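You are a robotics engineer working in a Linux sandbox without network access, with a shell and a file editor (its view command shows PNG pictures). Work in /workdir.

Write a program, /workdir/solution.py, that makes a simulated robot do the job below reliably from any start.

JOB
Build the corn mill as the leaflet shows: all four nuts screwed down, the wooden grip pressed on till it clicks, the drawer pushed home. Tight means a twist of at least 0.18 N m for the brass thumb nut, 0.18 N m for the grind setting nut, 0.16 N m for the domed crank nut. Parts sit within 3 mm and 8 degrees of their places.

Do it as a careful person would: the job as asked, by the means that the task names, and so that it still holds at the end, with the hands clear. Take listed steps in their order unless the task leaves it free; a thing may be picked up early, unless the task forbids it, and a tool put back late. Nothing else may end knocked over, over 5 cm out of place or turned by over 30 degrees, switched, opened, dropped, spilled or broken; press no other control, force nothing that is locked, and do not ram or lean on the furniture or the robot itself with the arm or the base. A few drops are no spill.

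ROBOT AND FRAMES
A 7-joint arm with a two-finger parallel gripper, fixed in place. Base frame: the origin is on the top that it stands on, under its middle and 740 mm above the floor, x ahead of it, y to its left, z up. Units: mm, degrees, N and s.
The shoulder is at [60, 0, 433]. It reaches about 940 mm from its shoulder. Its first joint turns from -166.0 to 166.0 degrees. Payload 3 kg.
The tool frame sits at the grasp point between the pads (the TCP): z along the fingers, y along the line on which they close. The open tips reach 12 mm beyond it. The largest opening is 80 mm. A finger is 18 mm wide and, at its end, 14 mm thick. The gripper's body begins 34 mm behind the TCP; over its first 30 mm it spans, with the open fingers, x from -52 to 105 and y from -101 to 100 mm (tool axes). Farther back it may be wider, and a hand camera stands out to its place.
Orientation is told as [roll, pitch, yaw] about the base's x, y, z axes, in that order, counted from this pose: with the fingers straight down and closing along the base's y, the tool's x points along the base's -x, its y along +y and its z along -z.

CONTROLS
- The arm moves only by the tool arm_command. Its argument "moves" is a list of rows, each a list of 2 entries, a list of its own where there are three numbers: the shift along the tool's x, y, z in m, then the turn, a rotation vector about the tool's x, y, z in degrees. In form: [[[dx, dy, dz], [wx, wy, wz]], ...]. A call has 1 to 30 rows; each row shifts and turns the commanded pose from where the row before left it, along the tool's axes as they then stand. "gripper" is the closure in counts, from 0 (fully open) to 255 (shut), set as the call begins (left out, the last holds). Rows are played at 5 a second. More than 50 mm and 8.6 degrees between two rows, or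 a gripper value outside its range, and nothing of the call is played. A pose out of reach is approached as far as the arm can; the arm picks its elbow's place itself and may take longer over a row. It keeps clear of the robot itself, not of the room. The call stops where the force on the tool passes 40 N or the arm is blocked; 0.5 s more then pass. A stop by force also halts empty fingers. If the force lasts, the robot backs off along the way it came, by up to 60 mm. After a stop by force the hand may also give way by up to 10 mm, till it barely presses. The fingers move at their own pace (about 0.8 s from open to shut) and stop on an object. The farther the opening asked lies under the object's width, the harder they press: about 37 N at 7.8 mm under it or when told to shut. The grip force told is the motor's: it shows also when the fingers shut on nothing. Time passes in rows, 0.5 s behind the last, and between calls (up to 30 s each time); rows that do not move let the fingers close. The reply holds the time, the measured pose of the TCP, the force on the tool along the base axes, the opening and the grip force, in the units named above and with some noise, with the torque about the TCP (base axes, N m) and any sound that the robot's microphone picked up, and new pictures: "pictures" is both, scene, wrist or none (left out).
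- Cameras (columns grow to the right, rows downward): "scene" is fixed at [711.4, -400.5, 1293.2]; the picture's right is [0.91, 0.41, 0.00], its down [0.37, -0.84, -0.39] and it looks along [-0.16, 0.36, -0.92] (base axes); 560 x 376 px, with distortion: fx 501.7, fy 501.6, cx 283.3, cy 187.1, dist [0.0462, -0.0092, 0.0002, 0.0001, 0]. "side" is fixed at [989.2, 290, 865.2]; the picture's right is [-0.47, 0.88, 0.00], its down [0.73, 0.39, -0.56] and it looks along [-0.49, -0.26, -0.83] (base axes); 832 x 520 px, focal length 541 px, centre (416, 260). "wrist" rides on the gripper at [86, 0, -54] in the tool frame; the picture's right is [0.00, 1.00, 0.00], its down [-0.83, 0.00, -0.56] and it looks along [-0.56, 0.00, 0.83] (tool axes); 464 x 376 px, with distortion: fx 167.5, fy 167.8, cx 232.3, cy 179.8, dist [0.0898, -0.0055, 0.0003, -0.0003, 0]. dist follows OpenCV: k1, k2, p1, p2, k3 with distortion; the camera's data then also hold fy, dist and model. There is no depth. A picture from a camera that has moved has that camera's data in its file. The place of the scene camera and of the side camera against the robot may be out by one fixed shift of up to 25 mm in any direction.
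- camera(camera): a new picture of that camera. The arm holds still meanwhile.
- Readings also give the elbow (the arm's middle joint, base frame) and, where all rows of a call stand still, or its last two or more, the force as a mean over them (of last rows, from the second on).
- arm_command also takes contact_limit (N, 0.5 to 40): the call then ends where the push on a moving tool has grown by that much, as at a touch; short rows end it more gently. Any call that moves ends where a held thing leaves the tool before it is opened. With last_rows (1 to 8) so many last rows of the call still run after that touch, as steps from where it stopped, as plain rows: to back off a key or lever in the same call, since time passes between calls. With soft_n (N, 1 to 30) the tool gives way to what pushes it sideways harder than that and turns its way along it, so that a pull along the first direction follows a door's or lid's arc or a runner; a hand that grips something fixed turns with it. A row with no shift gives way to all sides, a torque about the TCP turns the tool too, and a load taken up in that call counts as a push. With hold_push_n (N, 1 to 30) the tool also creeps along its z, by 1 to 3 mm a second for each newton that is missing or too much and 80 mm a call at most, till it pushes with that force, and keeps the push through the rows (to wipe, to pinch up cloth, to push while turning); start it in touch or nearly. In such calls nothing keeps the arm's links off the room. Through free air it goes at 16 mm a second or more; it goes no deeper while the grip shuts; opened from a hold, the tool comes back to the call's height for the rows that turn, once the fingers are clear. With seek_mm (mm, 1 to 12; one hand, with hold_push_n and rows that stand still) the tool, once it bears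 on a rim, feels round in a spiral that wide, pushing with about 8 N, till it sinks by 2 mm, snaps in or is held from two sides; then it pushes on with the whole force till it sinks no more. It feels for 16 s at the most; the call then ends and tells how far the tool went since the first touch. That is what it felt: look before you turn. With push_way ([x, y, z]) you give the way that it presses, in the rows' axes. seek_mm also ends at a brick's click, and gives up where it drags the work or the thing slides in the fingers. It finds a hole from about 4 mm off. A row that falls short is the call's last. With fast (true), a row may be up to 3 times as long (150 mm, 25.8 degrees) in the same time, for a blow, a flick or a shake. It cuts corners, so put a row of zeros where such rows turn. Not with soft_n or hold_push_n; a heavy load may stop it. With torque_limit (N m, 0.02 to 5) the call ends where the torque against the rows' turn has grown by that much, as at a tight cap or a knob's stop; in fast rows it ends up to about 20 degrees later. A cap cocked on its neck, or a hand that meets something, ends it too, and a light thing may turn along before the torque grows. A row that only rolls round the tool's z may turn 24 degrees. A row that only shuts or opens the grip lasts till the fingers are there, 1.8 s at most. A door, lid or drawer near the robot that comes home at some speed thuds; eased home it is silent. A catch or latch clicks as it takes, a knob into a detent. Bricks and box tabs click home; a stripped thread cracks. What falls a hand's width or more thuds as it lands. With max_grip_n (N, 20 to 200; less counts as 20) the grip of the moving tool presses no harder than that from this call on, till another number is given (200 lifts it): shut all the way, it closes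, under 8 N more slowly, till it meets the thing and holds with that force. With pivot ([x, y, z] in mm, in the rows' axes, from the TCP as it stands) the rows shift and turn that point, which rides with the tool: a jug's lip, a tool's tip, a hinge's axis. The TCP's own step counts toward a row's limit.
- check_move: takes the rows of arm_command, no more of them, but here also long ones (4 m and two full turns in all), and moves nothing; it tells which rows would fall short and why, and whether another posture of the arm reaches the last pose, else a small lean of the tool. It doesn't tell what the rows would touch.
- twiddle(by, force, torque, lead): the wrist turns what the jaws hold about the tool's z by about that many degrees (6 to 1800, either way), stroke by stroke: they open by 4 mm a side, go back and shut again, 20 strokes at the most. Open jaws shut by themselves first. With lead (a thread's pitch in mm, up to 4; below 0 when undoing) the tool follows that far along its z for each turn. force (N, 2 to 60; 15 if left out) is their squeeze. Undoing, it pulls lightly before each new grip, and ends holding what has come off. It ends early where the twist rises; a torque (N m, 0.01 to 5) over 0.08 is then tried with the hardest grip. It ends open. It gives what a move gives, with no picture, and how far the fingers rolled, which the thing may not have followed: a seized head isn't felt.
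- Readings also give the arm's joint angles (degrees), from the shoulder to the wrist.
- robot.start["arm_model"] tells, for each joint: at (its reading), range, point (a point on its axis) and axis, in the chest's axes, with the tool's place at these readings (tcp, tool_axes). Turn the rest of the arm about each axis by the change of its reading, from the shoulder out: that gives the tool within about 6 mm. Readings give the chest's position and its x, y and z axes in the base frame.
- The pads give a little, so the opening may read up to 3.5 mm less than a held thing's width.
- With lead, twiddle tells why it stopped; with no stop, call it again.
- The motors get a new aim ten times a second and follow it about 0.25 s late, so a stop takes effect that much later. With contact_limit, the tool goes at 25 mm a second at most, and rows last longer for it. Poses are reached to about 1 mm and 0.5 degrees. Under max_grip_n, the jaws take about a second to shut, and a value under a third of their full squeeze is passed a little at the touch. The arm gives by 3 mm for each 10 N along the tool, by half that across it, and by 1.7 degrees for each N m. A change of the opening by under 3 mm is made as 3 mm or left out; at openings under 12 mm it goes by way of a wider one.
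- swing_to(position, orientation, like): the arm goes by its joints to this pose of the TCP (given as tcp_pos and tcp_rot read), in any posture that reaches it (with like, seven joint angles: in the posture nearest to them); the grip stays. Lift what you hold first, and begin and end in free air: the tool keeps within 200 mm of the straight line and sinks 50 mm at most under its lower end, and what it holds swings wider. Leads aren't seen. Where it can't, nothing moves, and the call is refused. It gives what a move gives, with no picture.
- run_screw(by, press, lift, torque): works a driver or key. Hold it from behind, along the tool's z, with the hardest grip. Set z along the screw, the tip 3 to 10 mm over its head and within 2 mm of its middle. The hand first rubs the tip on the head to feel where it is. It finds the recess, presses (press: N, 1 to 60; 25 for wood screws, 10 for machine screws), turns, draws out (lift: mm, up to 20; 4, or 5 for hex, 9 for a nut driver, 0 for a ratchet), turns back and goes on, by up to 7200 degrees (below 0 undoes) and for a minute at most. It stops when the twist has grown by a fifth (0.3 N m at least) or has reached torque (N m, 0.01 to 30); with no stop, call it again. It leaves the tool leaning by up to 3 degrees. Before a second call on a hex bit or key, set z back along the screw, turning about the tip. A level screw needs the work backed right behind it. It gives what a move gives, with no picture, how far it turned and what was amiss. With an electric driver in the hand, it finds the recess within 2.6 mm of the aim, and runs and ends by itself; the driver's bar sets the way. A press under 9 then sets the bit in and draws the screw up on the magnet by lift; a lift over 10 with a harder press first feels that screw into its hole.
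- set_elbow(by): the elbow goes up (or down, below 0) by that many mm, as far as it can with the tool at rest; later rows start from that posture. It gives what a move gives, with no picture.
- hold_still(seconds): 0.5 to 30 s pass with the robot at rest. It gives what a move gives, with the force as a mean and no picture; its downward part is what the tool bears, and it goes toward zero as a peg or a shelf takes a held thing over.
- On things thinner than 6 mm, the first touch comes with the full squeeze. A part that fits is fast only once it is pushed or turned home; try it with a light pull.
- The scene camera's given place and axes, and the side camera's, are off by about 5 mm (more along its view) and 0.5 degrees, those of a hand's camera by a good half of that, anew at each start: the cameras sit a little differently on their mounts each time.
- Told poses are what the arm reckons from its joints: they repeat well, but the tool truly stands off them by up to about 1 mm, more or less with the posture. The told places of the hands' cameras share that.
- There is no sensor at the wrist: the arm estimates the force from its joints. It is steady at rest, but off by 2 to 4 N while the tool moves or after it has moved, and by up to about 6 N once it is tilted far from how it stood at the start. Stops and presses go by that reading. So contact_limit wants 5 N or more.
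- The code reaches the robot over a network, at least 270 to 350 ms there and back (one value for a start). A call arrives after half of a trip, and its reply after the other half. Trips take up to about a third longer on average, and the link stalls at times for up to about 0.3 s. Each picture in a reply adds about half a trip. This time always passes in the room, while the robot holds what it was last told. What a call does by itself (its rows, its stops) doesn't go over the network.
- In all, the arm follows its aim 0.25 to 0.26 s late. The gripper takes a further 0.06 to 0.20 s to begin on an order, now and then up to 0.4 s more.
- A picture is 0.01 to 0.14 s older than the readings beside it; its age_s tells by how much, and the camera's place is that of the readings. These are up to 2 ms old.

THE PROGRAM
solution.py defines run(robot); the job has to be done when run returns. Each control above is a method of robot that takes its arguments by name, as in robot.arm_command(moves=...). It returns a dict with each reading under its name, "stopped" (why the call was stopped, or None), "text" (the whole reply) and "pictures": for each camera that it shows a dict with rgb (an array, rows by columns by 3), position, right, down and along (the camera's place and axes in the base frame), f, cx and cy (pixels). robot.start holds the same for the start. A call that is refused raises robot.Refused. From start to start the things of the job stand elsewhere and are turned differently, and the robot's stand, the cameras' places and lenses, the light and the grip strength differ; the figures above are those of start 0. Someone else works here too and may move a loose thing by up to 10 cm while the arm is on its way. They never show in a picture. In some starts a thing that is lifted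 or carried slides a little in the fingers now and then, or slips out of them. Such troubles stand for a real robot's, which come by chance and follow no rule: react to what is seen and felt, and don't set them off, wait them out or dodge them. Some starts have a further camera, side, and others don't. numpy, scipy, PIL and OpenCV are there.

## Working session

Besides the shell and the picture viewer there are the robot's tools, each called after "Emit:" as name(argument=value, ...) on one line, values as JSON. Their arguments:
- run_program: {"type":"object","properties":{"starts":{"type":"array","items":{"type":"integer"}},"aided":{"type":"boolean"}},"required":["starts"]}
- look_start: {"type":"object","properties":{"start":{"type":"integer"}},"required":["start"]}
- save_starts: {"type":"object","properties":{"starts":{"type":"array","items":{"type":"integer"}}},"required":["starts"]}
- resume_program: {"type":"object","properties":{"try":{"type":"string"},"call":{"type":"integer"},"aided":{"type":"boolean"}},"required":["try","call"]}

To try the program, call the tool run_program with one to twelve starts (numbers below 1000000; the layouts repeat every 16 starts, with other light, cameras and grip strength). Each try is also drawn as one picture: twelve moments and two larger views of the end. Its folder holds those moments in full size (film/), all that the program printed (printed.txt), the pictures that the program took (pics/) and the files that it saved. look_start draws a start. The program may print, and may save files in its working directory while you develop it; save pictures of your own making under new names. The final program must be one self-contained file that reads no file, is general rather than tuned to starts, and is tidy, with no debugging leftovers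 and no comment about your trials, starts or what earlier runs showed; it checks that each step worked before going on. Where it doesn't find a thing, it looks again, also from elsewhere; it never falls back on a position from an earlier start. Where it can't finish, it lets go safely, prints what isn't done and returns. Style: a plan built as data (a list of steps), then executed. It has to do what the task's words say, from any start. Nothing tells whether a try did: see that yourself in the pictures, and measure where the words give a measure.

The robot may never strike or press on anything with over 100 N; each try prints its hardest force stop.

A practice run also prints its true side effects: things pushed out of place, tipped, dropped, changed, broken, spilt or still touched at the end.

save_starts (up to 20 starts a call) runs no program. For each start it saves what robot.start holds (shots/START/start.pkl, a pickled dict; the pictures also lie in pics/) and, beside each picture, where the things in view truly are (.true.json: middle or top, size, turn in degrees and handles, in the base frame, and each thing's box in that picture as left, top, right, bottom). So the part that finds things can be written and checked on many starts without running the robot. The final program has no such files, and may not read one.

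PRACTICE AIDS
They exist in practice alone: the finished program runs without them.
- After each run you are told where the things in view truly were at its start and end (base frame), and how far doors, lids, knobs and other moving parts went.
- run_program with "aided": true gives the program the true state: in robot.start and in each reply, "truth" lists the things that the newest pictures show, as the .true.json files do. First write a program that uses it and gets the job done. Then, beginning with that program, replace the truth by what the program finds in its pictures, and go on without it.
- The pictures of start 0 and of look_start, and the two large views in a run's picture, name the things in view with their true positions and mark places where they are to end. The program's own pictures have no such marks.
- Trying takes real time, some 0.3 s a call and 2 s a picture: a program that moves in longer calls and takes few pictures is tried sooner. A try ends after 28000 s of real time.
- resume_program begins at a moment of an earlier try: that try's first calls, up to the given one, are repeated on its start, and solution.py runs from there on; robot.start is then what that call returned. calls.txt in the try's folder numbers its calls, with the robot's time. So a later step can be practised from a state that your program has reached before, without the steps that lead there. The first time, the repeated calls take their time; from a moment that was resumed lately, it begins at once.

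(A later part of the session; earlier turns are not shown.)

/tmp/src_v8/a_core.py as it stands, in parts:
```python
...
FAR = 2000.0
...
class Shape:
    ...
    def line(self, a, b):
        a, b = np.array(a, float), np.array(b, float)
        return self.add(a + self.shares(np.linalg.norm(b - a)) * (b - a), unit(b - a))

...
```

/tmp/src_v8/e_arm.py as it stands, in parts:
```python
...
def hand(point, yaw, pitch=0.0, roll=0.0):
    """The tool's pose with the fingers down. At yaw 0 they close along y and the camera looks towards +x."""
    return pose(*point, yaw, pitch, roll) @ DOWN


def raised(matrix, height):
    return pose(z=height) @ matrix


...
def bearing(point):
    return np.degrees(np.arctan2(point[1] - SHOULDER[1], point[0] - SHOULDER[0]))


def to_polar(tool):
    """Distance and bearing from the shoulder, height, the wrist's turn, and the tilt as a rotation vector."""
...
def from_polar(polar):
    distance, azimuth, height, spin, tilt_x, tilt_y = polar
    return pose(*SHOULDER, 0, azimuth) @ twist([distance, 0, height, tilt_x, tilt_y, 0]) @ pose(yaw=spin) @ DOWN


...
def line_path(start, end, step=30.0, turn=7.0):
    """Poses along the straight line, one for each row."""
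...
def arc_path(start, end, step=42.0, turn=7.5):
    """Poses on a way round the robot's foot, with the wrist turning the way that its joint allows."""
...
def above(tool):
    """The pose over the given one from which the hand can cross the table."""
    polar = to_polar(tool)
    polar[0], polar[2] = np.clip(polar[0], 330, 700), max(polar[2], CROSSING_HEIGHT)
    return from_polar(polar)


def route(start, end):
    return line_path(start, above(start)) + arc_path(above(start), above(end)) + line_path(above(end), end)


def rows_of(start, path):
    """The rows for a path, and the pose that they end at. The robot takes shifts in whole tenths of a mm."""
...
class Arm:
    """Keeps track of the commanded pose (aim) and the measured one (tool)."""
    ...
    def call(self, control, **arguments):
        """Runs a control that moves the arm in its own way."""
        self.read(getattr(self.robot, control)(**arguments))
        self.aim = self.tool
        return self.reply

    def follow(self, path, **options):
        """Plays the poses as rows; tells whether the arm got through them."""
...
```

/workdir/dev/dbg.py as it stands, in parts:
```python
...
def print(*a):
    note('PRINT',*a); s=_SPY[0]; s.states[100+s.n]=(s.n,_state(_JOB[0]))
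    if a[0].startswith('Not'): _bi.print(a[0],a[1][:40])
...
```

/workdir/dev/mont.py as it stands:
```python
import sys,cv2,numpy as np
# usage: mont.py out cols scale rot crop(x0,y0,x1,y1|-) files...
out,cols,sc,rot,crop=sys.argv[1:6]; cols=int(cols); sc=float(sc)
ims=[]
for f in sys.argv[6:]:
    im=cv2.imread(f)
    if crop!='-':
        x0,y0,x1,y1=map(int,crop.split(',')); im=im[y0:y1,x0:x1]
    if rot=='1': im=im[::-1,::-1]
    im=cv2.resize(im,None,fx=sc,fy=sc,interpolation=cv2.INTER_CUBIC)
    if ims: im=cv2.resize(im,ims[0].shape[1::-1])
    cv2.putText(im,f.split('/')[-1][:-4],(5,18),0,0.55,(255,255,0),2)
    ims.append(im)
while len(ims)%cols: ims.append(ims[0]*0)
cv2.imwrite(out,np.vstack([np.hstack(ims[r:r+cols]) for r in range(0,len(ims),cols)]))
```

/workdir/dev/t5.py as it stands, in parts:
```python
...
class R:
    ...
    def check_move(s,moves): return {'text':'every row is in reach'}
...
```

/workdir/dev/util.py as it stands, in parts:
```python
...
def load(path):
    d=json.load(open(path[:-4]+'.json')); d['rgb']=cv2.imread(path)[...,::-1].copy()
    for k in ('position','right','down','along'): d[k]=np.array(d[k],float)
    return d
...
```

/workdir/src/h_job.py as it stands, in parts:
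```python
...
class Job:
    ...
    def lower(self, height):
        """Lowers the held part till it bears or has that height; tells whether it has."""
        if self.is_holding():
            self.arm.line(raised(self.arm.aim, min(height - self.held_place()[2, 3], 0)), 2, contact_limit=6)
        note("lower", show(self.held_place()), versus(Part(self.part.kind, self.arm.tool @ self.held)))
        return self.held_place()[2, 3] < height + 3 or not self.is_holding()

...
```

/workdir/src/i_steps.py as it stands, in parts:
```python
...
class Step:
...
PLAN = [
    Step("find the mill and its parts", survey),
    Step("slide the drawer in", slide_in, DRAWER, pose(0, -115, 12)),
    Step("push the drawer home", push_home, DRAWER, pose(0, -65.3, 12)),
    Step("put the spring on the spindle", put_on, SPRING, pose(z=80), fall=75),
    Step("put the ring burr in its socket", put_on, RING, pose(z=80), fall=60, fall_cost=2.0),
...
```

View /workdir/dev/t.png

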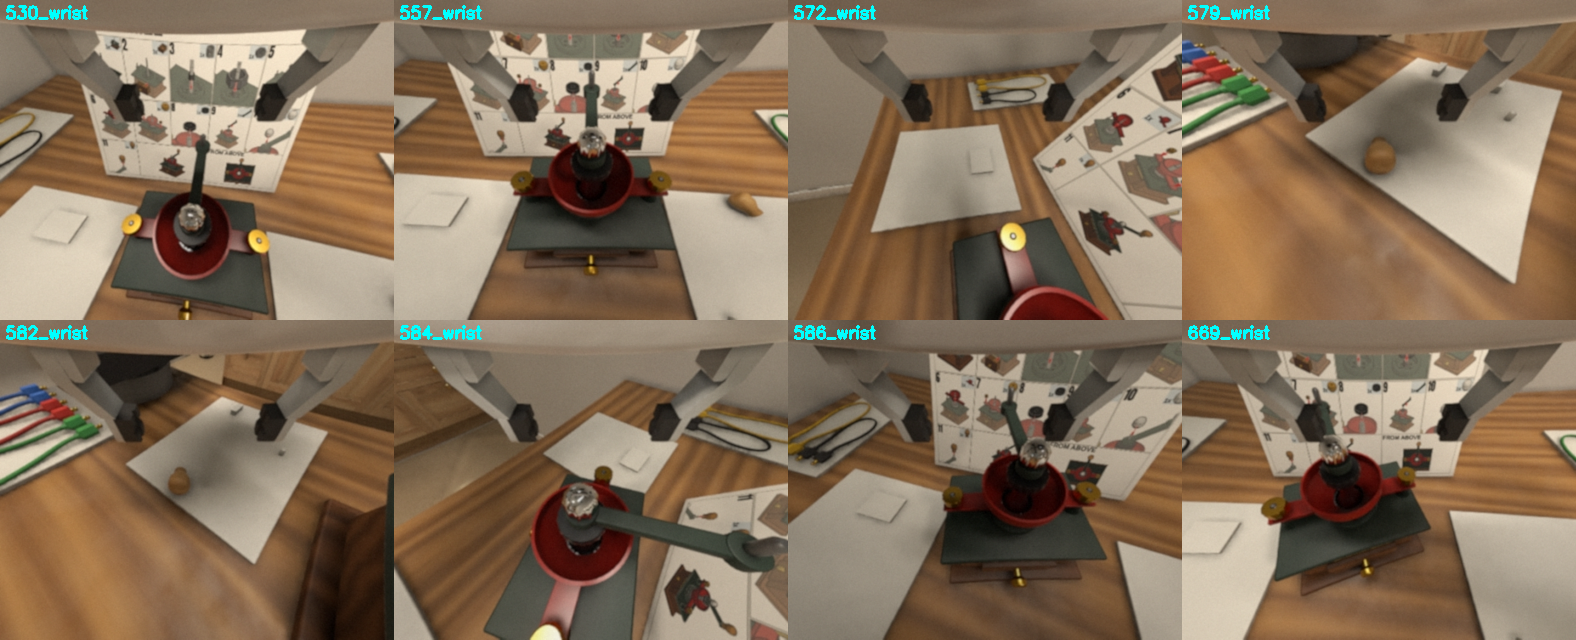

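```bash
cd /workdir && cat runs/024_start408/printed.txt; cat > dev/cams.py <<'E'
import json,glob,os,sys
r,a,b=sys.argv[1],float(sys.argv[2]),float(sys.argv[3])
fs=sorted(glob.glob(f'/workdir/runs/{r}/pics/*_wrist.json'),key=lambda f:int(os.path.basename(f).split('_')[0]))
calls=[l.split() for l in open(f'/workdir/runs/{r}/calls.txt')]
cams=[c for c in calls if c[3]=='camera']
fs=dict(zip([c[0] for c in cams],fs[-len(cams):]))
t=0
for c in calls:
    if a<float(c[1])<b:
        if c[0] in fs:
            d=json.load(open(fs[c[0]])); print(f"\n[{c[0]} {c[1]}s pic {os.path.basename(fs[c[0]])[:3]}",[round(x) for x in d['position']],end='] ')
        else: print(f"{c[0]}:{c[3][:3]} {float(c[1])-t:.1f}",end=' ')
    t=float(c[1])
E
python3 dev/cams.py 024_start408 30 330
```

```text
slide the drawer in: the drawer did not go in
set the domed nut on the spindle: the domed nut is no longer where it was
15:arm 6.4 
[16 34.0s pic 021 [640, 16, 283]] 17:arm 1.9 
[18 36.3s pic 023 [642, -70, 282]] 19:che 11.4 20:che 0.5 21:arm 5.0 
[22 53.5s pic 029 [821, 139, 169]] 23:arm 1.8 
[24 55.6s pic 031 [826, 137, 131]] 25:arm 3.1 26:arm 1.3 27:arm 1.9 28:arm 1.9 29:arm 2.8 
[30 67.0s pic 039 [532, 196, 160]] 31:arm 2.6 32:arm 1.5 
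[33 71.5s pic 043 [533, 161, 115]] 34:arm 2.4 35:arm 2.4 36:arm 2.3 37:arm 1.3 
[38 80.2s pic 049 [533, 161, 115]] 39:arm 2.3 40:arm 2.4 41:arm 2.4 42:arm 1.3 
[43 89.0s pic 056 [533, 159, 117]] 44:arm 2.4 45:arm 2.4 46:arm 2.3 47:arm 1.5 48:arm 3.1 49:arm 1.5 50:arm 3.0 51:arm 1.3 52:arm 1.7 53:arm 2.2 54:arm 3.0 
[55 113.8s pic 072 [606, 59, 298]] 56:arm 4.5 57:arm 1.3 
[58 119.9s pic 076 [745, 93, 184]] 59:arm 4.2 
[60 124.5s pic 078 [735, -49, 183]] 61:arm 4.3 
[62 129.2s pic 081 [872, -10, 182]] 63:che 5.1 64:che 0.4 65:arm 6.8 66:arm 3.9 
[67 145.8s pic 087 [824, 137, 169]] 68:arm 2.0 
[69 148.2s pic 089 [828, 137, 131]] 70:arm 3.5 71:arm 1.3 72:arm 1.6 73:arm 1.9 74:arm 3.3 
[75 160.2s pic 097 [498, 197, 160]] 76:arm 2.6 77:arm 1.5 
[78 164.7s pic 100 [498, 164, 114]] 79:arm 2.7 80:arm 6.9 81:arm 1.2 82:arm 1.8 83:arm 3.7 84:arm 3.1 85:arm 6.8 86:arm 1.1 87:arm 2.1 88:arm 2.6 
[89 197.1s pic 114 [565, 123, 297]] 90:che 1.5 91:che 0.4 92:arm 6.9 93:arm 4.7 
[94 210.9s pic 120 [485, -7, 144]] 95:arm 1.7 
[96 213.0s pic 122 [480, -9, 108]] 97:arm 3.1 98:arm 1.4 99:arm 2.0 100:arm 5.7 
[101 225.6s pic 128 [464, -140, 273]] 102:arm 1.7 103:arm 6.8 104:arm 1.3 105:arm 1.6 106:arm 1.9 
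[107 239.2s pic 135 [403, -176, 298]] 108:che 1.1 109:che 0.4 110:arm 6.4 
[111 247.4s pic 140 [744, 54, 182]] 112:arm 1.8 
[113 249.5s pic 142 [767, 42, 154]] 114:arm 3.2 115:arm 1.8 116:arm 1.6 117:arm 1.9 118:arm 3.4 
[119 261.9s pic 149 [539, -125, 330]] 120:arm 1.7 121:arm 6.9 122:arm 6.9 123:arm 1.0 124:arm 1.3 125:arm 1.8 126:arm 3.5 
[127 285.4s pic 158 [524, -253, 298]] 128:che 1.5 129:che 0.4 130:arm 5.5 
[131 293.3s pic 163 [329, -79, 183]] 132:arm 1.7 
[133 295.4s pic 165 [320, -80, 145]] 134:arm 3.1 135:arm 1.3 136:arm 1.7 137:arm 1.9 138:arm 3.2 
[139 306.9s pic 171 [464, -139, 312]] 140:arm 1.7 141:arm 6.8 142:arm 4.7 143:arm 1.3 144:arm 1.7 145:arm 1.8 
[146 325.3s pic 180 [404, -175, 298]] 147:che 1.2 148:che 0.5 
```

```bash
cd /workdir && P=runs/024_start408/pics; python3 dev/mont.py dev/t.png 4 0.85 1 - $P/031_wrist.png $P/039_wrist.png $P/043_wrist.png $P/049_wrist.png $P/056_wrist.png $P/072_wrist.png $P/097_wrist.png $P/100_wrist.png; ls $P | head -20 | tr '\n' ' '
```

```text
000_scene.json 000_scene.png 000_side.json 000_side.png 000_wrist.json 000_wrist.png 003_wrist.json 003_wrist.png 005_wrist.json 005_wrist.png 008_wrist.json 008_wrist.png 010_wrist.json 010_wrist.png 013_wrist.json 013_wrist.png 015_wrist.json 015_wrist.png 018_wrist.json 018_wrist.png 
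```

View /workdir/dev/t.png

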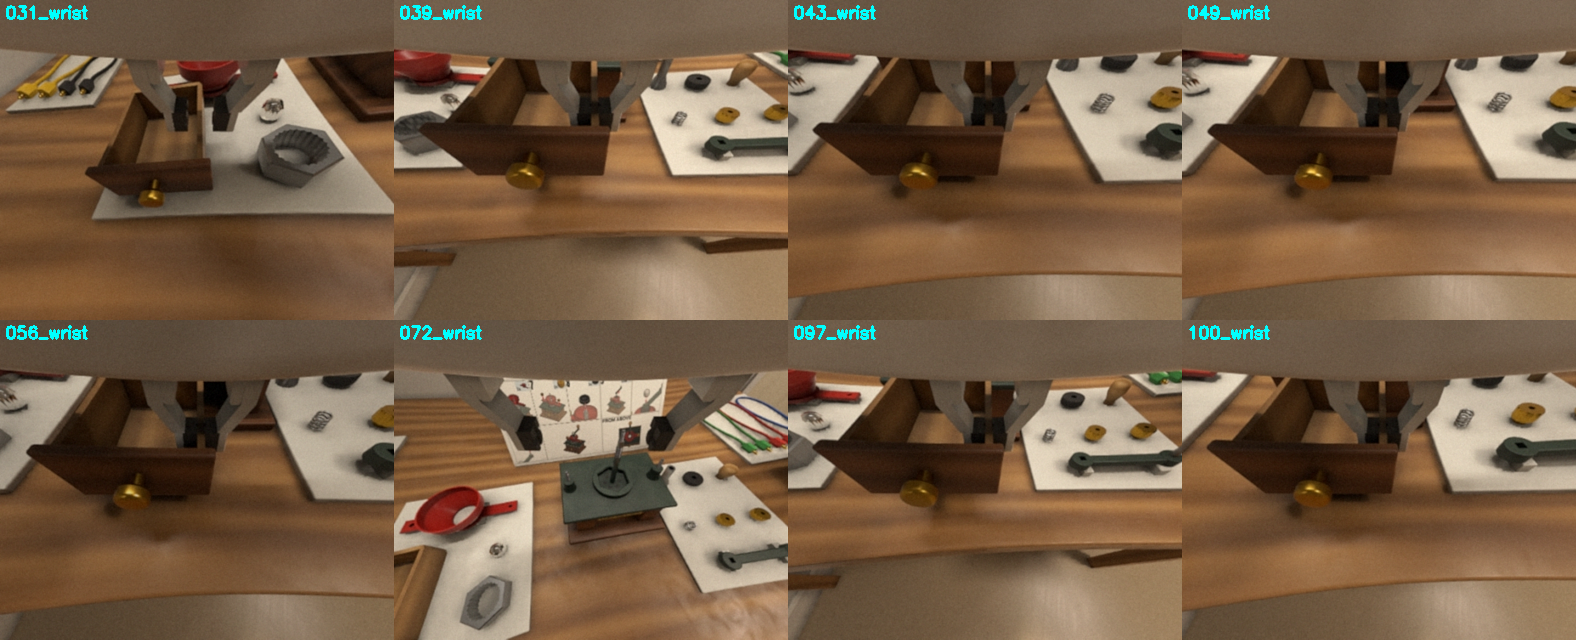

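```bash
cd /workdir && cat dev/mk.py && cat dev/dbg.py
```

```text
# mk.py [steps=0,1,2] [resume=RUN:STEP] [extra=file] | final
import sys,glob,re,pickle,base64,subprocess
a=dict((x.split('=',1)+[''])[:2] for x in sys.argv[1:])
s=''.join(open(f).read() for f in sorted(glob.glob('/workdir/src/*.py')))
if 'final' in a:
    s=re.sub(r'(?m)^\s*?(note|probe|begin)\(.*\n','',s) if False else ''.join(l for l in s.splitlines(True) if not re.match(r'\s*(note|probe|begin)\(',l))
else:
    s+=open('/workdir/dev/dbg.py').read()
    if 'steps' in a: s+=f"STEPS={list(eval(a['steps']))}\n"
    if 'resume' in a:
        run,i=a['resume'].split(':'); n,st=pickle.load(open(f'/workdir/runs/{run}/states.pkl','rb'))[int(i)]
        st=dict(mount=st['mount'].tolist(),parts=[(p[0],p[1].tolist(),*p[2:]) for p in st['parts']])
        s+=f"RESUME={base64.b64encode(pickle.dumps(st))!r}\n"; print('resume at call',n,'(+ replayed calls)')
    if 'by' in a: s+="BY_START="+repr({tuple(pickle.load(open(f'/workdir/shots/{k}/start.pkl','rb'))['tcp_pos']):list(v) for k,v in eval(a['by']).items()})+"\n"
    if 'drop' in a: s+=f"DROP_P={a['drop']}\nSEED={a.get('seed',0)}\n"
    if 'extra' in a: s+=open('/workdir/dev/'+a['extra']).read()
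open('/workdir/solution.py','w').write(s); exec(s,{'__name__':'x'} if False else sys.modules['__main__'].__dict__); import builtins; builtins.print(len(s.splitlines()),'lines'); subprocess.run('date')


# ---- dev only
import pickle as _pk, builtins as _bi, time as _time, traceback as _tb, base64 as _b64
_LOG=[]; _SPY=[None]; _JOB=[]
def note(*a):
    _LOG.append(' '.join(str(x.tolist() if isinstance(x,np.ndarray) else x) for x in a).replace(', ',','))
def print(*a):
    note('PRINT',*a); s=_SPY[0]; s.states[100+s.n]=(s.n,_state(_JOB[0]))
    if a[0].startswith('Not'): _bi.print(a[0],a[1][:40])
class Spy:
    def __init__(s,robot):
        s.r=robot; s.start=robot.start; s.Refused=robot.Refused; s.log=[]; s.n=0; s.tag=''; s.truth=[]; s.last=robot.start; s.see(robot.start); s.states={}; s.log.append(('start',robot.start))
    def see(s,rep):
        for t in rep.get('truth') or []:
            old=[o for o in s.truth if o['name']==t['name']]
            if 'thumb' in t['name']:
                old=sorted(old,key=lambda o:np.linalg.norm(np.subtract(o['centre'],t['centre'])))
                old=old[:1] if old and np.linalg.norm(np.subtract(old[0]['centre'],t['centre']))<12 else []
            s.truth=[o for o in s.truth if not any(o is x for x in old)]+[dict(t,n=s.n)]
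    def __getattr__(s,name):
        def f(**k):
            try: rep=getattr(s.r,name)(**k)
            except s.Refused as e: s.n+=1; note(f'#{s.n} {name} REFUSED',str(e)[:200]); s.log.append((s.tag,{})); raise
            s.n+=1; s.see(rep)
            opts=' '.join(f'{a}={np.round(b,2).tolist() if isinstance(b,list) else b}' for a,b in k.items() if a!='moves')
            if 'tcp_pos' in rep:
                s.last=rep
                note(f"#{s.n} {name[:3]}{len(k.get('moves',[]))} {opts} t{rep['time_s']:.0f} p{rep['tcp_pos']} r{rep['tcp_rot']} F{rep['wrist_force']} M{rep['moment'][2]} w{rep['gripper_width']} g{rep['grasp_force']} j7 {rep['joint angles'][6]:.0f} ez{rep['elbow'][2]:.0f}"+_near(rep))
            else: note(f"#{s.n} {name} {opts}")
            known=('time_s','tcp_pos','tcp_rot','wrist_force','moment','gripper_width','grasp_force','joint','elbow','chest','stops so','taken','mean force')
            for l in rep['text'].split('\n'):
                if l and not l.startswith(known): note('     >',l[:200])
            s.log.append((s.tag,rep)); return rep
        return f
    def save(s): _pk.dump(s.log,open('log.pkl','wb')); _pk.dump(s.states,open('states.pkl','wb')); open('log.txt','w').write('\n'.join(_LOG)+'\n')
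def show(T): return f"{T[:3,3].round(1).tolist()} yaw {heading(T):.1f} lean {lean(T):.1f}"
def change(A,B): return untwist(inverse(A)@B).round(1).tolist()
TRUE={'body':('corn mill body',(0,5)),'drawer':('meal drawer',(0,-44.5)),'spring':('burr spring',(0,0)),'ring burr':('ring burr',(0,0)),'cone burr':('cone burr',(0,0)),'hopper':('mill hopper',(0,0)),'thumb nut':('brass thumb nut',(0,0)),'grind nut':('grind setting nut',(0,0)),'crank':('mill crank',(-51.3,0)),'domed nut':('domed crank nut',(0,0)),'wooden grip':('wooden crank grip',(0,0))}
def versus(part):
    s=_SPY[0]; n,off=TRUE[part.kind.name]
    T=[(pose(*t['centre'][:2],t['foot_top_z'][0],t['yaw'])@pose(*off),t) for t in (s.truth if s else []) if t['name']==n]
    if not T: return 'at '+show(part.place)
    P,t=min(T,key=lambda p:np.linalg.norm(p[0][:3,3]-part.place[:3,3])); d=P[:3,3]-part.place[:3,3]
    return f"TRUE{'' if t['n']==s.n else '(old)'}{d.round(1).tolist()}" + (f" y{wrap(heading(P)-heading(part.place),part.kind.period):.0f}" if part.kind.period else '') + (f" tilt{t['tilt']}" if t['tilt'] else '')
import random as _rn
DROPS={}; DROP_P=0; _RND=[]; _DROPPED={}
def probe(job,path):
    s=_SPY[0]; arm=job.arm
    if not _RND: _RND.append(_rn.Random(int(abs(s.start['tcp_pos'][1])*10)+SEED))
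    rnd=_RND[0]
    if _DROPPED.get(s.tag) or rnd.random()>=DROP_P: _DROPPED[s.tag]=1; return
    _DROPPED[s.tag]=1; k=rnd.randrange(0,max(len(path)-2,1))
    if k and not arm.follow(path[:k]): return
    arm.follow(path[k:k+4],gripper=closure(job.hold.width+20)); arm.jaws(0)
    note('DROPPED',job.part.kind.name,k,len(path),(path[min(k+1,len(path)-1)]@job.held)[:3,3].round())
SEED=0
def _state(job):
    b=job.bench; return dict(mount=b.mount,parts=[(p.kind.name,p.place,p.fitted) for p in b.parts if not p.lost])
def begin(job,step):
    _JOB[:]=[job]; s=_SPY[0]; s.tag=step.name; i=_FULL.index(step); s.states[i]=(s.n,_state(job)); note(f'== {i} {step.name} cpu{_time.process_time():.0f}')
    if job.bench.mill is None and RESUME:
        st=_pk.loads(_b64.b64decode(RESUME)); b=job.bench; b.mount=np.array(st['mount']); K={k.name:k for k in (*KIT,BODY,LEAFLET)}
        b.parts=[Part(K[n],np.array(p),f) for n,p,f in st['parts']]; b.mill=b.parts[0]
_run=run; _FULL=list(PLAN); RESUME=None; STEPS=None
def run(robot):
    s=_SPY[0]=Spy(robot); _pick_steps(robot)
    if STEPS is not None: PLAN[:]=[_FULL[i] for i in STEPS]
    try: _run(s); s.states[99]=(s.n,_state(_JOB[0]))
    except Exception as e:
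        note(_tb.format_exc()); _bi.print('!',s.tag,repr(e)[:150])
        try: s.camera(camera='wrist')
        except Exception: pass
    finally: s.save()
BY_START={}
def _pick_steps(robot):
    global STEPS,DROP_P
    for k,v in BY_START.items():
        if np.allclose(k,robot.start['tcp_pos'],atol=1.0):
            STEPS=[x for x in v if isinstance(x,int)]; DROP_P=([x for x in v if isinstance(x,float)]+[DROP_P])[0]

def _near(rep):
    T=[t for t in rep.get('truth') or [] if t['name'] in [v[0] for v in TRUE.values()] and t['name']!='corn mill body']
    if not T or not any(k in _SPY[0].tag for k in ('screw','straight','press')): return ''
    n=TRUE[{'thumb':'thumb nut','grind':'grind nut','domed':'domed nut','straight':'domed nut','press':'wooden grip'}[[k for k in ('thumb','grind','domed','straight','press') if k in _SPY[0].tag][0]]][0]
    C=[t for t in T if t['name']=='mill crank' and t['centre'][2]>100]; T=[t for t in T if t['name']==n]
    if not T: return ''
    t=min(T,key=lambda t:np.linalg.norm(np.subtract(t['centre'],rep['tcp_pos'])))
    return f" N z{t['foot_top_z'][0]:.0f} y{t['yaw']:.0f}"+(f" C y{C[0]['yaw']:.0f} t{C[0]['tilt']}" if C else '')
```

```bash
cd /workdir && cat > dev/x10.py <<'E'

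def _x(job,step):
    arm=job.arm
    def say(*a): _bi.print(*a)
    def st(tag): say(tag,to_polar(arm.tool).round(),arm.reply['joint angles'],[l[:260] for l in arm.reply['text'].split('\n') if 'reach' in l or 'stop' in l.lower()])
    def chk(tag,path):
        rows,_=rows_of(arm.aim,path); say(tag,arm.robot.check_move(moves=rows)['text'][:300].replace('\n',' | '))
    st('start')
    chk('above',line_path(arm.aim,above(arm.aim)))
    chk('straight up',line_path(arm.aim,raised(arm.aim,180)))
    end=hand([530,-150,222],bearing([530,-150])+160)
    chk('route',route(arm.aim,end))
    arm.follow(route(arm.aim,end)); st('after route')
    chk('above',line_path(arm.aim,above(arm.aim)))
    chk('straight up',line_path(arm.aim,raised(arm.aim,130)))
    p=to_polar(above(arm.aim)); p[3]=45
    chk('arc spin45',arc_path(arm.aim,from_polar(p)))
    arm.follow(line_path(arm.aim,above(arm.aim))); st('again')
    arm.follow(line_path(arm.aim,raised(arm.aim,260-arm.aim[2,3]))); st('up')
PLAN[:]=_FULL[:]=[Step('x',_x)]
E
python3 dev/mk.py extra=x10.py
```

```text
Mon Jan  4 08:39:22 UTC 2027
2068 lines
```

Emit:
resume_program(try="024_start407", call=522)

```text
start 407: the program ran to its end; ended at 1274 s after 14 calls; force stops 0; side effects: none; picture: runs/025_start407/film.png
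truly, at the start (base frame, mm): corn mill body middle [589.0, -146.0, 96.0], turned -178.0 degrees; meal drawer middle [918.0, -19.0, 31.0], turned 176.0 degrees; burr spring middle [412.0, -26.0, 16.0], turned 179.0 degrees; ring burr middle [795.0, 13.0, 20.0], turned 176.0 degrees; cone burr middle [410.0, -140.0, 35.0], turned 179.0 degrees; mill hopper middle [854.0, -146.0, 35.0], turned 176.0 degrees; mill crank middle [340.0, 41.0, 32.0], turned 179.0 degrees; brass thumb nut middle [342.0, -24.0, 16.0], turned 179.0 degrees; brass thumb nut middle [272.0, -22.0, 16.0], turned 179.0 degrees; grind setting nut middle [340.0, -129.0, 16.0], turned 179.0 degrees; domed crank nut middle [790.0, -57.0, 19.0], turned 176.0 degrees; wooden crank grip middle [270.0, -127.0, 27.0], turned 179.0 degrees; mill crank board middle [342.0, -59.0, 9.0], turned 179.0 degrees
truly, at the end (base frame, mm): corn mill body middle [589.0, -146.0, 96.0], turned -178.0 degrees; meal drawer middle [588.0, -130.0, 35.0], turned -178.0 degrees; burr spring middle [588.0, -151.0, 88.0], turned -169.0 degrees; ring burr middle [589.0, -151.0, 92.0], turned 122.0 degrees; cone burr middle [589.0, -151.0, 123.0], turned 178.0 degrees; mill hopper middle [589.0, -151.0, 125.0], turned -178.0 degrees; mill crank middle [590.0, -202.0, 182.0], turned -88.0 degrees; brass thumb nut middle [506.0, -154.0, 117.0], turned 170.0 degrees; brass thumb nut middle [672.0, -148.0, 117.0], turned -168.0 degrees; grind setting nut middle [589.0, -151.0, 157.0], turned 160.0 degrees; domed crank nut middle [589.0, -151.0, 189.0], turned 116.0 degrees; wooden crank grip middle [325.0, -170.0, 21.0], turned -128.0 degrees; corn mill leaflet middle [631.0, -376.0, 133.0], turned -178.0 degrees; mill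 crank board middle [342.0, -59.0, 9.0], turned 179.0 degrees
start [540. -33. 380.  45.   0.   0.] [-31.2, 2.0, -1.6, 123.9, 0.2, 54.3, -45.3] []
above every row is in reach
straight up every row is in reach
route every row is in reach
after route [494. -18. 221. 160.  -0.  -0.] [-26.1, 12.3, 8.0, 139.0, -3.7, 28.4, -157.2] []
above every row is in reach
straight up every row is in reach
arc spin45 every row is in reach
again [493. -18. 260. 160.  -0.  -0.] [-26.5, 6.9, 8.7, 138.9, -2.0, 33.9, -158.4] []
up [493. -18. 259. 160.  -0.  -0.] [-26.5, 6.9, 8.7, 138.9, -2.0, 33.9, -158.4] []
```

```bash
cd /workdir && head -14 runs/025_start407/log.txt | cut -c1-330; python3 - <<'E'
import pickle
L=pickle.load(open('/workdir/runs/025_start407/log.pkl','rb'))
for t,r in L[:7]: print(r.get('tcp_pos'),r.get('tcp_rot'),r.get('joint angles'),r.get('elbow'))
print([(j['range']) for j in L[0][1]['arm_model']['joints']] if 'arm_model' in L[0][1] else '')
E
python3 - <<'E'
import pickle
s=pickle.load(open('/workdir/shots/0/start.pkl','rb')); print(s['arm_model'])
E
```

```text
== 0 x cpu2
#1 arm8  t1252 p[327.4,-171.3,111.4] r[0.0,0.0,126.6] F[1.2,0.4,1.0] M-0.03 w79.8 g0.0 j7 -209 ez354
     > out of reach,approached as far as the arm can: row 2 (row 2: joint 2,7 at its end (1 is at the shoulder); short by 18.0 mm and 1.0 degrees)
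landed [-10.2,7.2,-148.6] [0.0,0.0,-0.0]
#2 arm17  t1257 p[513.6,-291.4,380.7] r[-0.3,0.3,11.8] F[0.6,0.5,0.4] M0.1 w79.8 g0.1 j7 -90 ez511
landed [-0.6,0.7,0.7] [0.3,0.3,0.5]
#3 set0 by=120 t1258 p[513.6,-291.3,380.5] r[-0.3,0.3,11.9] F[0.8,0.0,0.9] M0.1 w79.8 g0.0 j7 -82 ez626
#4 swi0 position=[514.19,-292.08,380.0] orientation=[0.0,0.0,12.26] like=[-32.74,0.0,0.0,125.0,0.0,35.0,-45.0] t1262 p[514.5,-292.3,380.0] r[0.2,0.1,12.4] F[-0.1,0.5,0.5] M0.07 w79.8 g0.1 j7 -45 ez746
#5 check_move 
     > every row is in reach
#6 check_move 
     > every row is in reach
#7 check_move 
     > every row is in reach
[325.6, -170.8, 77.2] [0.0, 0.0, 126.6] [78.2, 98.7, -60.2, 157.5, 120.8, 87.2, -208.9] [193.0, 284.9, 345.0]
[327.4, -171.3, 111.4] [0.0, 0.0, 126.6] [78.9, 98.4, -66.2, 159.8, 115.2, 89.9, -209.3] [193.0, 287.0, 354.0]
[513.6, -291.4, 380.7] [-0.3, 0.3, 11.8] [42.4, 79.7, -104.9, 117.9, 73.4, 97.8, -89.9] [341.0, 147.9, 511.2]
[513.6, -291.3, 380.5] [-0.3, 0.3, 11.9] [47.9, 54.1, -96.1, 119.9, 55.2, 77.1, -81.9] [289.0, 130.8, 626.0]
[514.5, -292.3, 380.0] [0.2, 0.1, 12.4] [-31.2, 2.0, -1.6, 123.9, 0.2, 54.3, -45.3] [139.1, -49.8, 745.9]
None None None None
None None None None
{'at': [24.28, 3.93, 0.76, 135.41, -0.09, 40.68, 25.11], 'range': [[-164.0, 164.0], [-99.0, 99.0], [-164.0, 164.0], [6.0, 174.0], [-164.0, 164.0], [-33.0, 179.0], [-209.0, 119.0]], 'point': [[60.0, 0.0, 0.0], [60.0, 0.0, 0.0], [79.8, 8.9, 315.3], [154.3, 43.7, 309.6], [437.7, 176.3, 72.1], [437.7, 176.3, 72.1], [517.3, 213.6, -34.9]], 'axis': [[0.0, 0.0, 1.0], [-0.4111, 0.9116, 0.0], [0.0625, 0.0282, 0.9976], [-0.4231, 0.9061, 0.0009], [0.5901, 0.2763, -0.7586], [-0.4243, 0.9055, -0.0002], [-0.0002, -0.0002, -1.0]], 'slides': [False, False, False, False, False, False, False], 'tcp': [517.3, 213.6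, -134.9], 'tool_axes': [[-1.0, 0.0001, 0.0002], [0.0001, 1.0, -0.0002], [-0.0002, -0.0002, -1.0]]}
Traceback (most recent call last):
  File "<stdin>", line 4, in <module>
KeyError: 'joints'
```

```bash
cd /workdir && cat > dev/x10.py <<'E'

def _x(job,step):
    arm=job.arm
    def say(*a): _bi.print(*a)
    def st(tag): say(tag,to_polar(arm.tool).round(),arm.reply['joint angles'],arm.reply['elbow'][2],[l[:160] for l in arm.reply['text'].split('\n') if 'reach' in l or 'stop' in l.lower()])
    st('start')
    for _ in range(3):
        ok=arm.line(above(arm.aim),rest=1); st('up')
        if ok: break
        arm.call('set_elbow',by=150); st('elbow')
    _unw(arm); st('unwound')
    for r,az in ((315,-33),(290,-10),(330,20)):
        for k in range(2):
            for i,spin in enumerate((-60,50,160)[::1 if to_polar(arm.aim)[3]<50 else -1]):
                t=from_polar([r,az,110,spin,0,0])
                arm.follow(arc_path(arm.aim,t) if i else route(arm.aim,t)); st('view')
            arm.line(above(arm.aim),rest=1); st('up')
            _unw(arm)
_unw=Arm.unwind; Arm.unwind=lambda s,anyway=False:None
PLAN[:]=_FULL[:]=[Step('x',_x)]
E
python3 dev/mk.py extra=x10.py
```

```text
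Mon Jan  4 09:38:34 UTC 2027
2068 lines
```

Emit:
resume_program(try="024_start407", call=522)

```text
start 407: the program ran to its end; ended at 1379 s after 43 calls; force stops 0; side effects: none; picture: runs/026_start407/film.png
truly, at the start (base frame, mm): corn mill body middle [589.0, -146.0, 96.0], turned -178.0 degrees; meal drawer middle [918.0, -19.0, 31.0], turned 176.0 degrees; burr spring middle [412.0, -26.0, 16.0], turned 179.0 degrees; ring burr middle [795.0, 13.0, 20.0], turned 176.0 degrees; cone burr middle [410.0, -140.0, 35.0], turned 179.0 degrees; mill hopper middle [854.0, -146.0, 35.0], turned 176.0 degrees; mill crank middle [340.0, 41.0, 32.0], turned 179.0 degrees; brass thumb nut middle [342.0, -24.0, 16.0], turned 179.0 degrees; brass thumb nut middle [272.0, -22.0, 16.0], turned 179.0 degrees; grind setting nut middle [340.0, -129.0, 16.0], turned 179.0 degrees; domed crank nut middle [790.0, -57.0, 19.0], turned 176.0 degrees; wooden crank grip middle [270.0, -127.0, 27.0], turned 179.0 degrees; mill crank board middle [342.0, -59.0, 9.0], turned 179.0 degrees
truly, at the end (base frame, mm): corn mill body middle [589.0, -146.0, 96.0], turned -178.0 degrees; meal drawer middle [588.0, -130.0, 35.0], turned -178.0 degrees; ring burr middle [589.0, -151.0, 92.0], turned 122.0 degrees; cone burr middle [589.0, -151.0, 123.0], turned 178.0 degrees; mill hopper middle [589.0, -151.0, 125.0], turned -178.0 degrees; mill crank middle [590.0, -202.0, 182.0], turned -88.0 degrees; brass thumb nut middle [506.0, -154.0, 117.0], turned 170.0 degrees; brass thumb nut middle [672.0, -148.0, 117.0], turned -168.0 degrees; grind setting nut middle [589.0, -151.0, 157.0], turned 160.0 degrees; domed crank nut middle [589.0, -151.0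, 189.0], turned 116.0 degrees; wooden crank grip middle [325.0, -170.0, 21.0], turned -128.0 degrees
s at the shoulder); short by 22.0 mm and 0.0 degrees)']
elbow [324. -32. 189. 158.  -1.  -0.] [79.3, 98.9, -81.2, 162.2, 100.8, 95.1, -208.8] 372.2 ['out of reach, approached as far as the arm can: row 1']
unwound [540. -32. 380.  45.   0.  -0.] [-16.7, 1.9, -15.4, 124.3, 0.7, 53.8, -45.7] 746.1 []
view [315. -33. 110. -60.  -0.   0.] [-31.9, 18.3, 0.9, 166.4, 6.5, -4.4, 55.6] 707.0 []
view [314. -33. 111.  50.  -0.   0.] [-35.3, 19.1, -8.0, 163.7, -43.4, -3.6, -16.7] 705.0 []
view [315. -33. 110. 160.  -0.   0.] [-56.6, 20.6, 7.8, 158.7, -72.8, 3.1, -103.5] 699.9 []
up [329. -33. 260. 160.  -0.   0.] [-73.5, -25.1, 49.0, 166.8, 33.3, 35.1, -182.5] 742.1 []
view [314. -33. 110. 160.  -0.   0.] [-65.2, 21.5, 15.5, 158.0, -77.7, 6.0, -99.9] 698.1 []
view [314. -33. 110.  49.   0.   0.] [-47.0, 20.0, -0.5, 160.2, -65.0, -0.3, 0.7] 701.9 []
view [314. -33. 110. -61.   0.   0.] [-33.5, 18.5, -3.5, 166.2, -15.6, -4.6, 72.1] 707.0 []
up [330. -33. 261. -60.   0.   0.] [-46.4, -19.0, 16.2, 168.2, 10.4, 30.7, 53.1] 758.1 []
view [290. -10. 110. -60.  -0.   0.] [-3.6, 19.4, -17.6, 166.8, -47.6, -7.7, 97.1] 705.2 []
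view [290. -10. 110.  50.  -0.  -0.] [-17.4, 20.3, -9.0, 160.2, -82.8, -3.0, 17.0] 701.0 []
view [289. -10. 110. 160.  -0.   0.] [-29.4, 20.1, 2.0, 159.9, -85.4, 1.0, -92.2] 701.2 []
up [330. -10. 260. 160.  -0.   0.] [-49.4, -24.4, 47.6, 166.7, 31.9, 34.6, -181.5] 744.0 []
view [291. -10. 110. 160.  -0.   0.] [-38.2, 20.5, 10.1, 159.6, -87.2, 3.8, -91.4] 700.9 []
view [289. -10. 111.  50.   0.   0.] [-31.5, 20.1, 3.7, 159.9, -86.1, 1.3, 18.4] 700.8 []
view [290. -10. 110. -60.   0.   0.] [-11.5, 20.1, -14.1, 162.1, -72.6, -5.1, 118.0] 701.8 []
up [330. -10. 260. -60.  -0.   0.] [-40.4, -21.5, 36.5, 167.4, 23.9, 32.6, 43.7] 750.8 []
view [330.  20. 110. -61.   0.   0.] [-6.7, 21.6, 11.8, 157.2, -67.5, 4.7, 112.1] 697.1 []
view [330.  20. 110.  50.  -0.   0.] [-20.9, 23.7, 24.6, 155.8, -76.1, 10.1, 7.6] 691.9 []
view [330.  20. 110. 160.  -0.   0.] [-32.6, 26.8, 35.0, 155.2, -81.3, 15.3, -99.8] 685.0 []
up [331.  20. 260. 160.  -0.   0.] [-107.2, 32.1, 117.1, 165.1, -46.4, 41.0, -127.6] 721.1 []
view [331.  20. 109. -60.   0.  -0.] [15.8, 19.7, -3.5, 162.5, -31.1, -2.6, 83.5] 702.9 []
view [331.  20. 109.  50.  -0.  -0.] [-4.4, 21.6, 9.6, 157.1, -68.0, 4.0, 2.1] 696.9 []
view [331.  20. 109. 160.   0.  -0.] [-21.6, 24.2, 24.7, 155.5, -78.2, 10.0, -101.1] 691.0 []
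up [330.  20. 259. 160.   0.  -0.] [-109.7, 30.4, 119.4, 165.7, -44.3, 39.1, -129.4] 726.1 []
```

```bash
cd /workdir && head -9 runs/026_start407/printed.txt | cut -c1-260; sed -n 1,22p runs/026_start407/log.txt | cut -c1-170 | grep -v '>' 
```

```text
start [316. -33.  77. 159.   0.   0.] [78.2, 98.7, -60.2, 157.5, 120.8, 87.2, -208.9] 344.9 []
up [318. -32. 112. 159.   0.   0.] [79.0, 98.4, -66.3, 159.8, 115.1, 89.9, -209.1] 353.7 ['out of reach, approached as far as the arm can: row 2 (row 2: joint 2, 7 at its end (1 is at the shoulder); short by 18.0 mm and 1.0 degrees)']
elbow [318. -32. 111. 159.   0.   0.] [78.9, 98.4, -66.2, 159.7, 115.1, 89.9, -209.1] 353.7 ['out of reach, approached as far as the arm can: row 1']
up [321. -32. 161. 158.  -0.  -0.] [79.5, 98.6, -75.5, 161.9, 106.4, 93.2, -209.0] 365.1 ['out of reach, approached as far as the arm can: row 2 (row 2: joint 2, 7 at its end (1 is at the shoulder); short by 10.0 mm and 0.0 degrees)']
elbow [322. -32. 161. 158.  -0.  -0.] [79.5, 98.6, -75.5, 161.9, 106.4, 93.2, -209.0] 366.2 ['out of reach, approached as far as the arm can: row 1']
up [324. -32. 189. 158.  -1.  -0.] [79.3, 98.9, -81.2, 162.2, 100.8, 95.1, -208.7] 372.2 ['out of reach, approached as far as the arm can: row 2 (row 2: joint 2, 7 at its end (1 is at the shoulder); short by 22.0 mm and 0.0 degrees)']
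elbow [324. -32. 189. 158.  -1.  -0.] [79.3, 98.9, -81.2, 162.2, 100.8, 95.1, -208.8] 372.2 ['out of reach, approached as far as the arm can: row 1']
unwound [540. -32. 380.  45.   0.  -0.] [-16.7, 1.9, -15.4, 124.3, 0.7, 53.8, -45.7] 746.1 []
view [315. -33. 110. -60.  -0.   0.] [-31.9, 18.3, 0.9, 166.4, 6.5, -4.4, 55.6] 707.0 []
== 0 x cpu0
#1 arm8  t1252 p[328.3,-170.7,111.6] r[0.0,0.0,126.6] F[1.2,0.2,0.9] M-0.03 w79.8 g0.0 j7 -209 ez354
#2 set0 by=150 t1254 p[328.2,-170.8,111.4] r[0.0,0.0,126.6] F[1.3,0.2,1.0] M-0.03 w79.8 g0.1 j7 -209 ez354
#3 arm6  t1255 p[331.8,-171.6,161.0] r[0.3,0.5,126.1] F[0.2,0.7,0.9] M0.03 w79.8 g0.0 j7 -209 ez365
#4 set0 by=150 t1256 p[331.9,-171.6,160.8] r[0.3,0.4,126.1] F[0.3,0.6,1.0] M0.03 w79.8 g0.0 j7 -209 ez366
#5 arm5  t1257 p[334.5,-171.3,188.9] r[0.6,0.5,125.7] F[-0.2,0.1,0.7] M0.09 w79.8 g0.1 j7 -209 ez372
#6 set0 by=150 t1258 p[334.6,-171.1,188.8] r[0.5,0.5,125.7] F[-0.2,0.1,0.6] M0.09 w79.8 g0.1 j7 -209 ez372
#7 arm4  t1260 p[337.1,-170.8,213.6] r[0.5,0.5,125.7] F[-0.4,0.1,1.0] M0.0 w79.8 g0.1 j7 -209 ez378
landed [-3.0,3.7,-46.4] [0.0,-0.0,-0.0]
#8 arm17  t1264 p[518.2,-285.2,380.5] r[-0.4,0.1,13.0] F[0.7,0.5,2.6] M0.11 w79.8 g0.0 j7 -90 ez504
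landed [-0.1,0.4,0.5] [0.4,0.1,0.1]
#9 set0 by=120 t1266 p[518.3,-284.8,380.1] r[-0.3,0.2,13.1] F[-0.1,0.7,2.3] M0.07 w79.8 g0.1 j7 -83 ez621
#10 swi0 position=[518.31,-285.57,380.0] orientation=[0.0,0.0,13.07] like=[-31.93,0.0,0.0,125.0,0.0,35.0,-45.0] t1270 p[517.6,-286.7,380.1] r[0.0,-0.2,13.1] F[1.8,0.2,1.7
#11 arm22  t1275 p[324.2,-170.9,110.1] r[-0.4,0.0,-93.1] F[0.3,0.7,2.7] M-0.01 w79.8 g0.1 j7 56 ez707
#12 arm15  t1279 p[323.8,-170.8,110.6] r[-0.1,0.2,17.2] F[-0.2,0.9,1.2] M0.0 w79.8 g0.1 j7 -17 ez705
```

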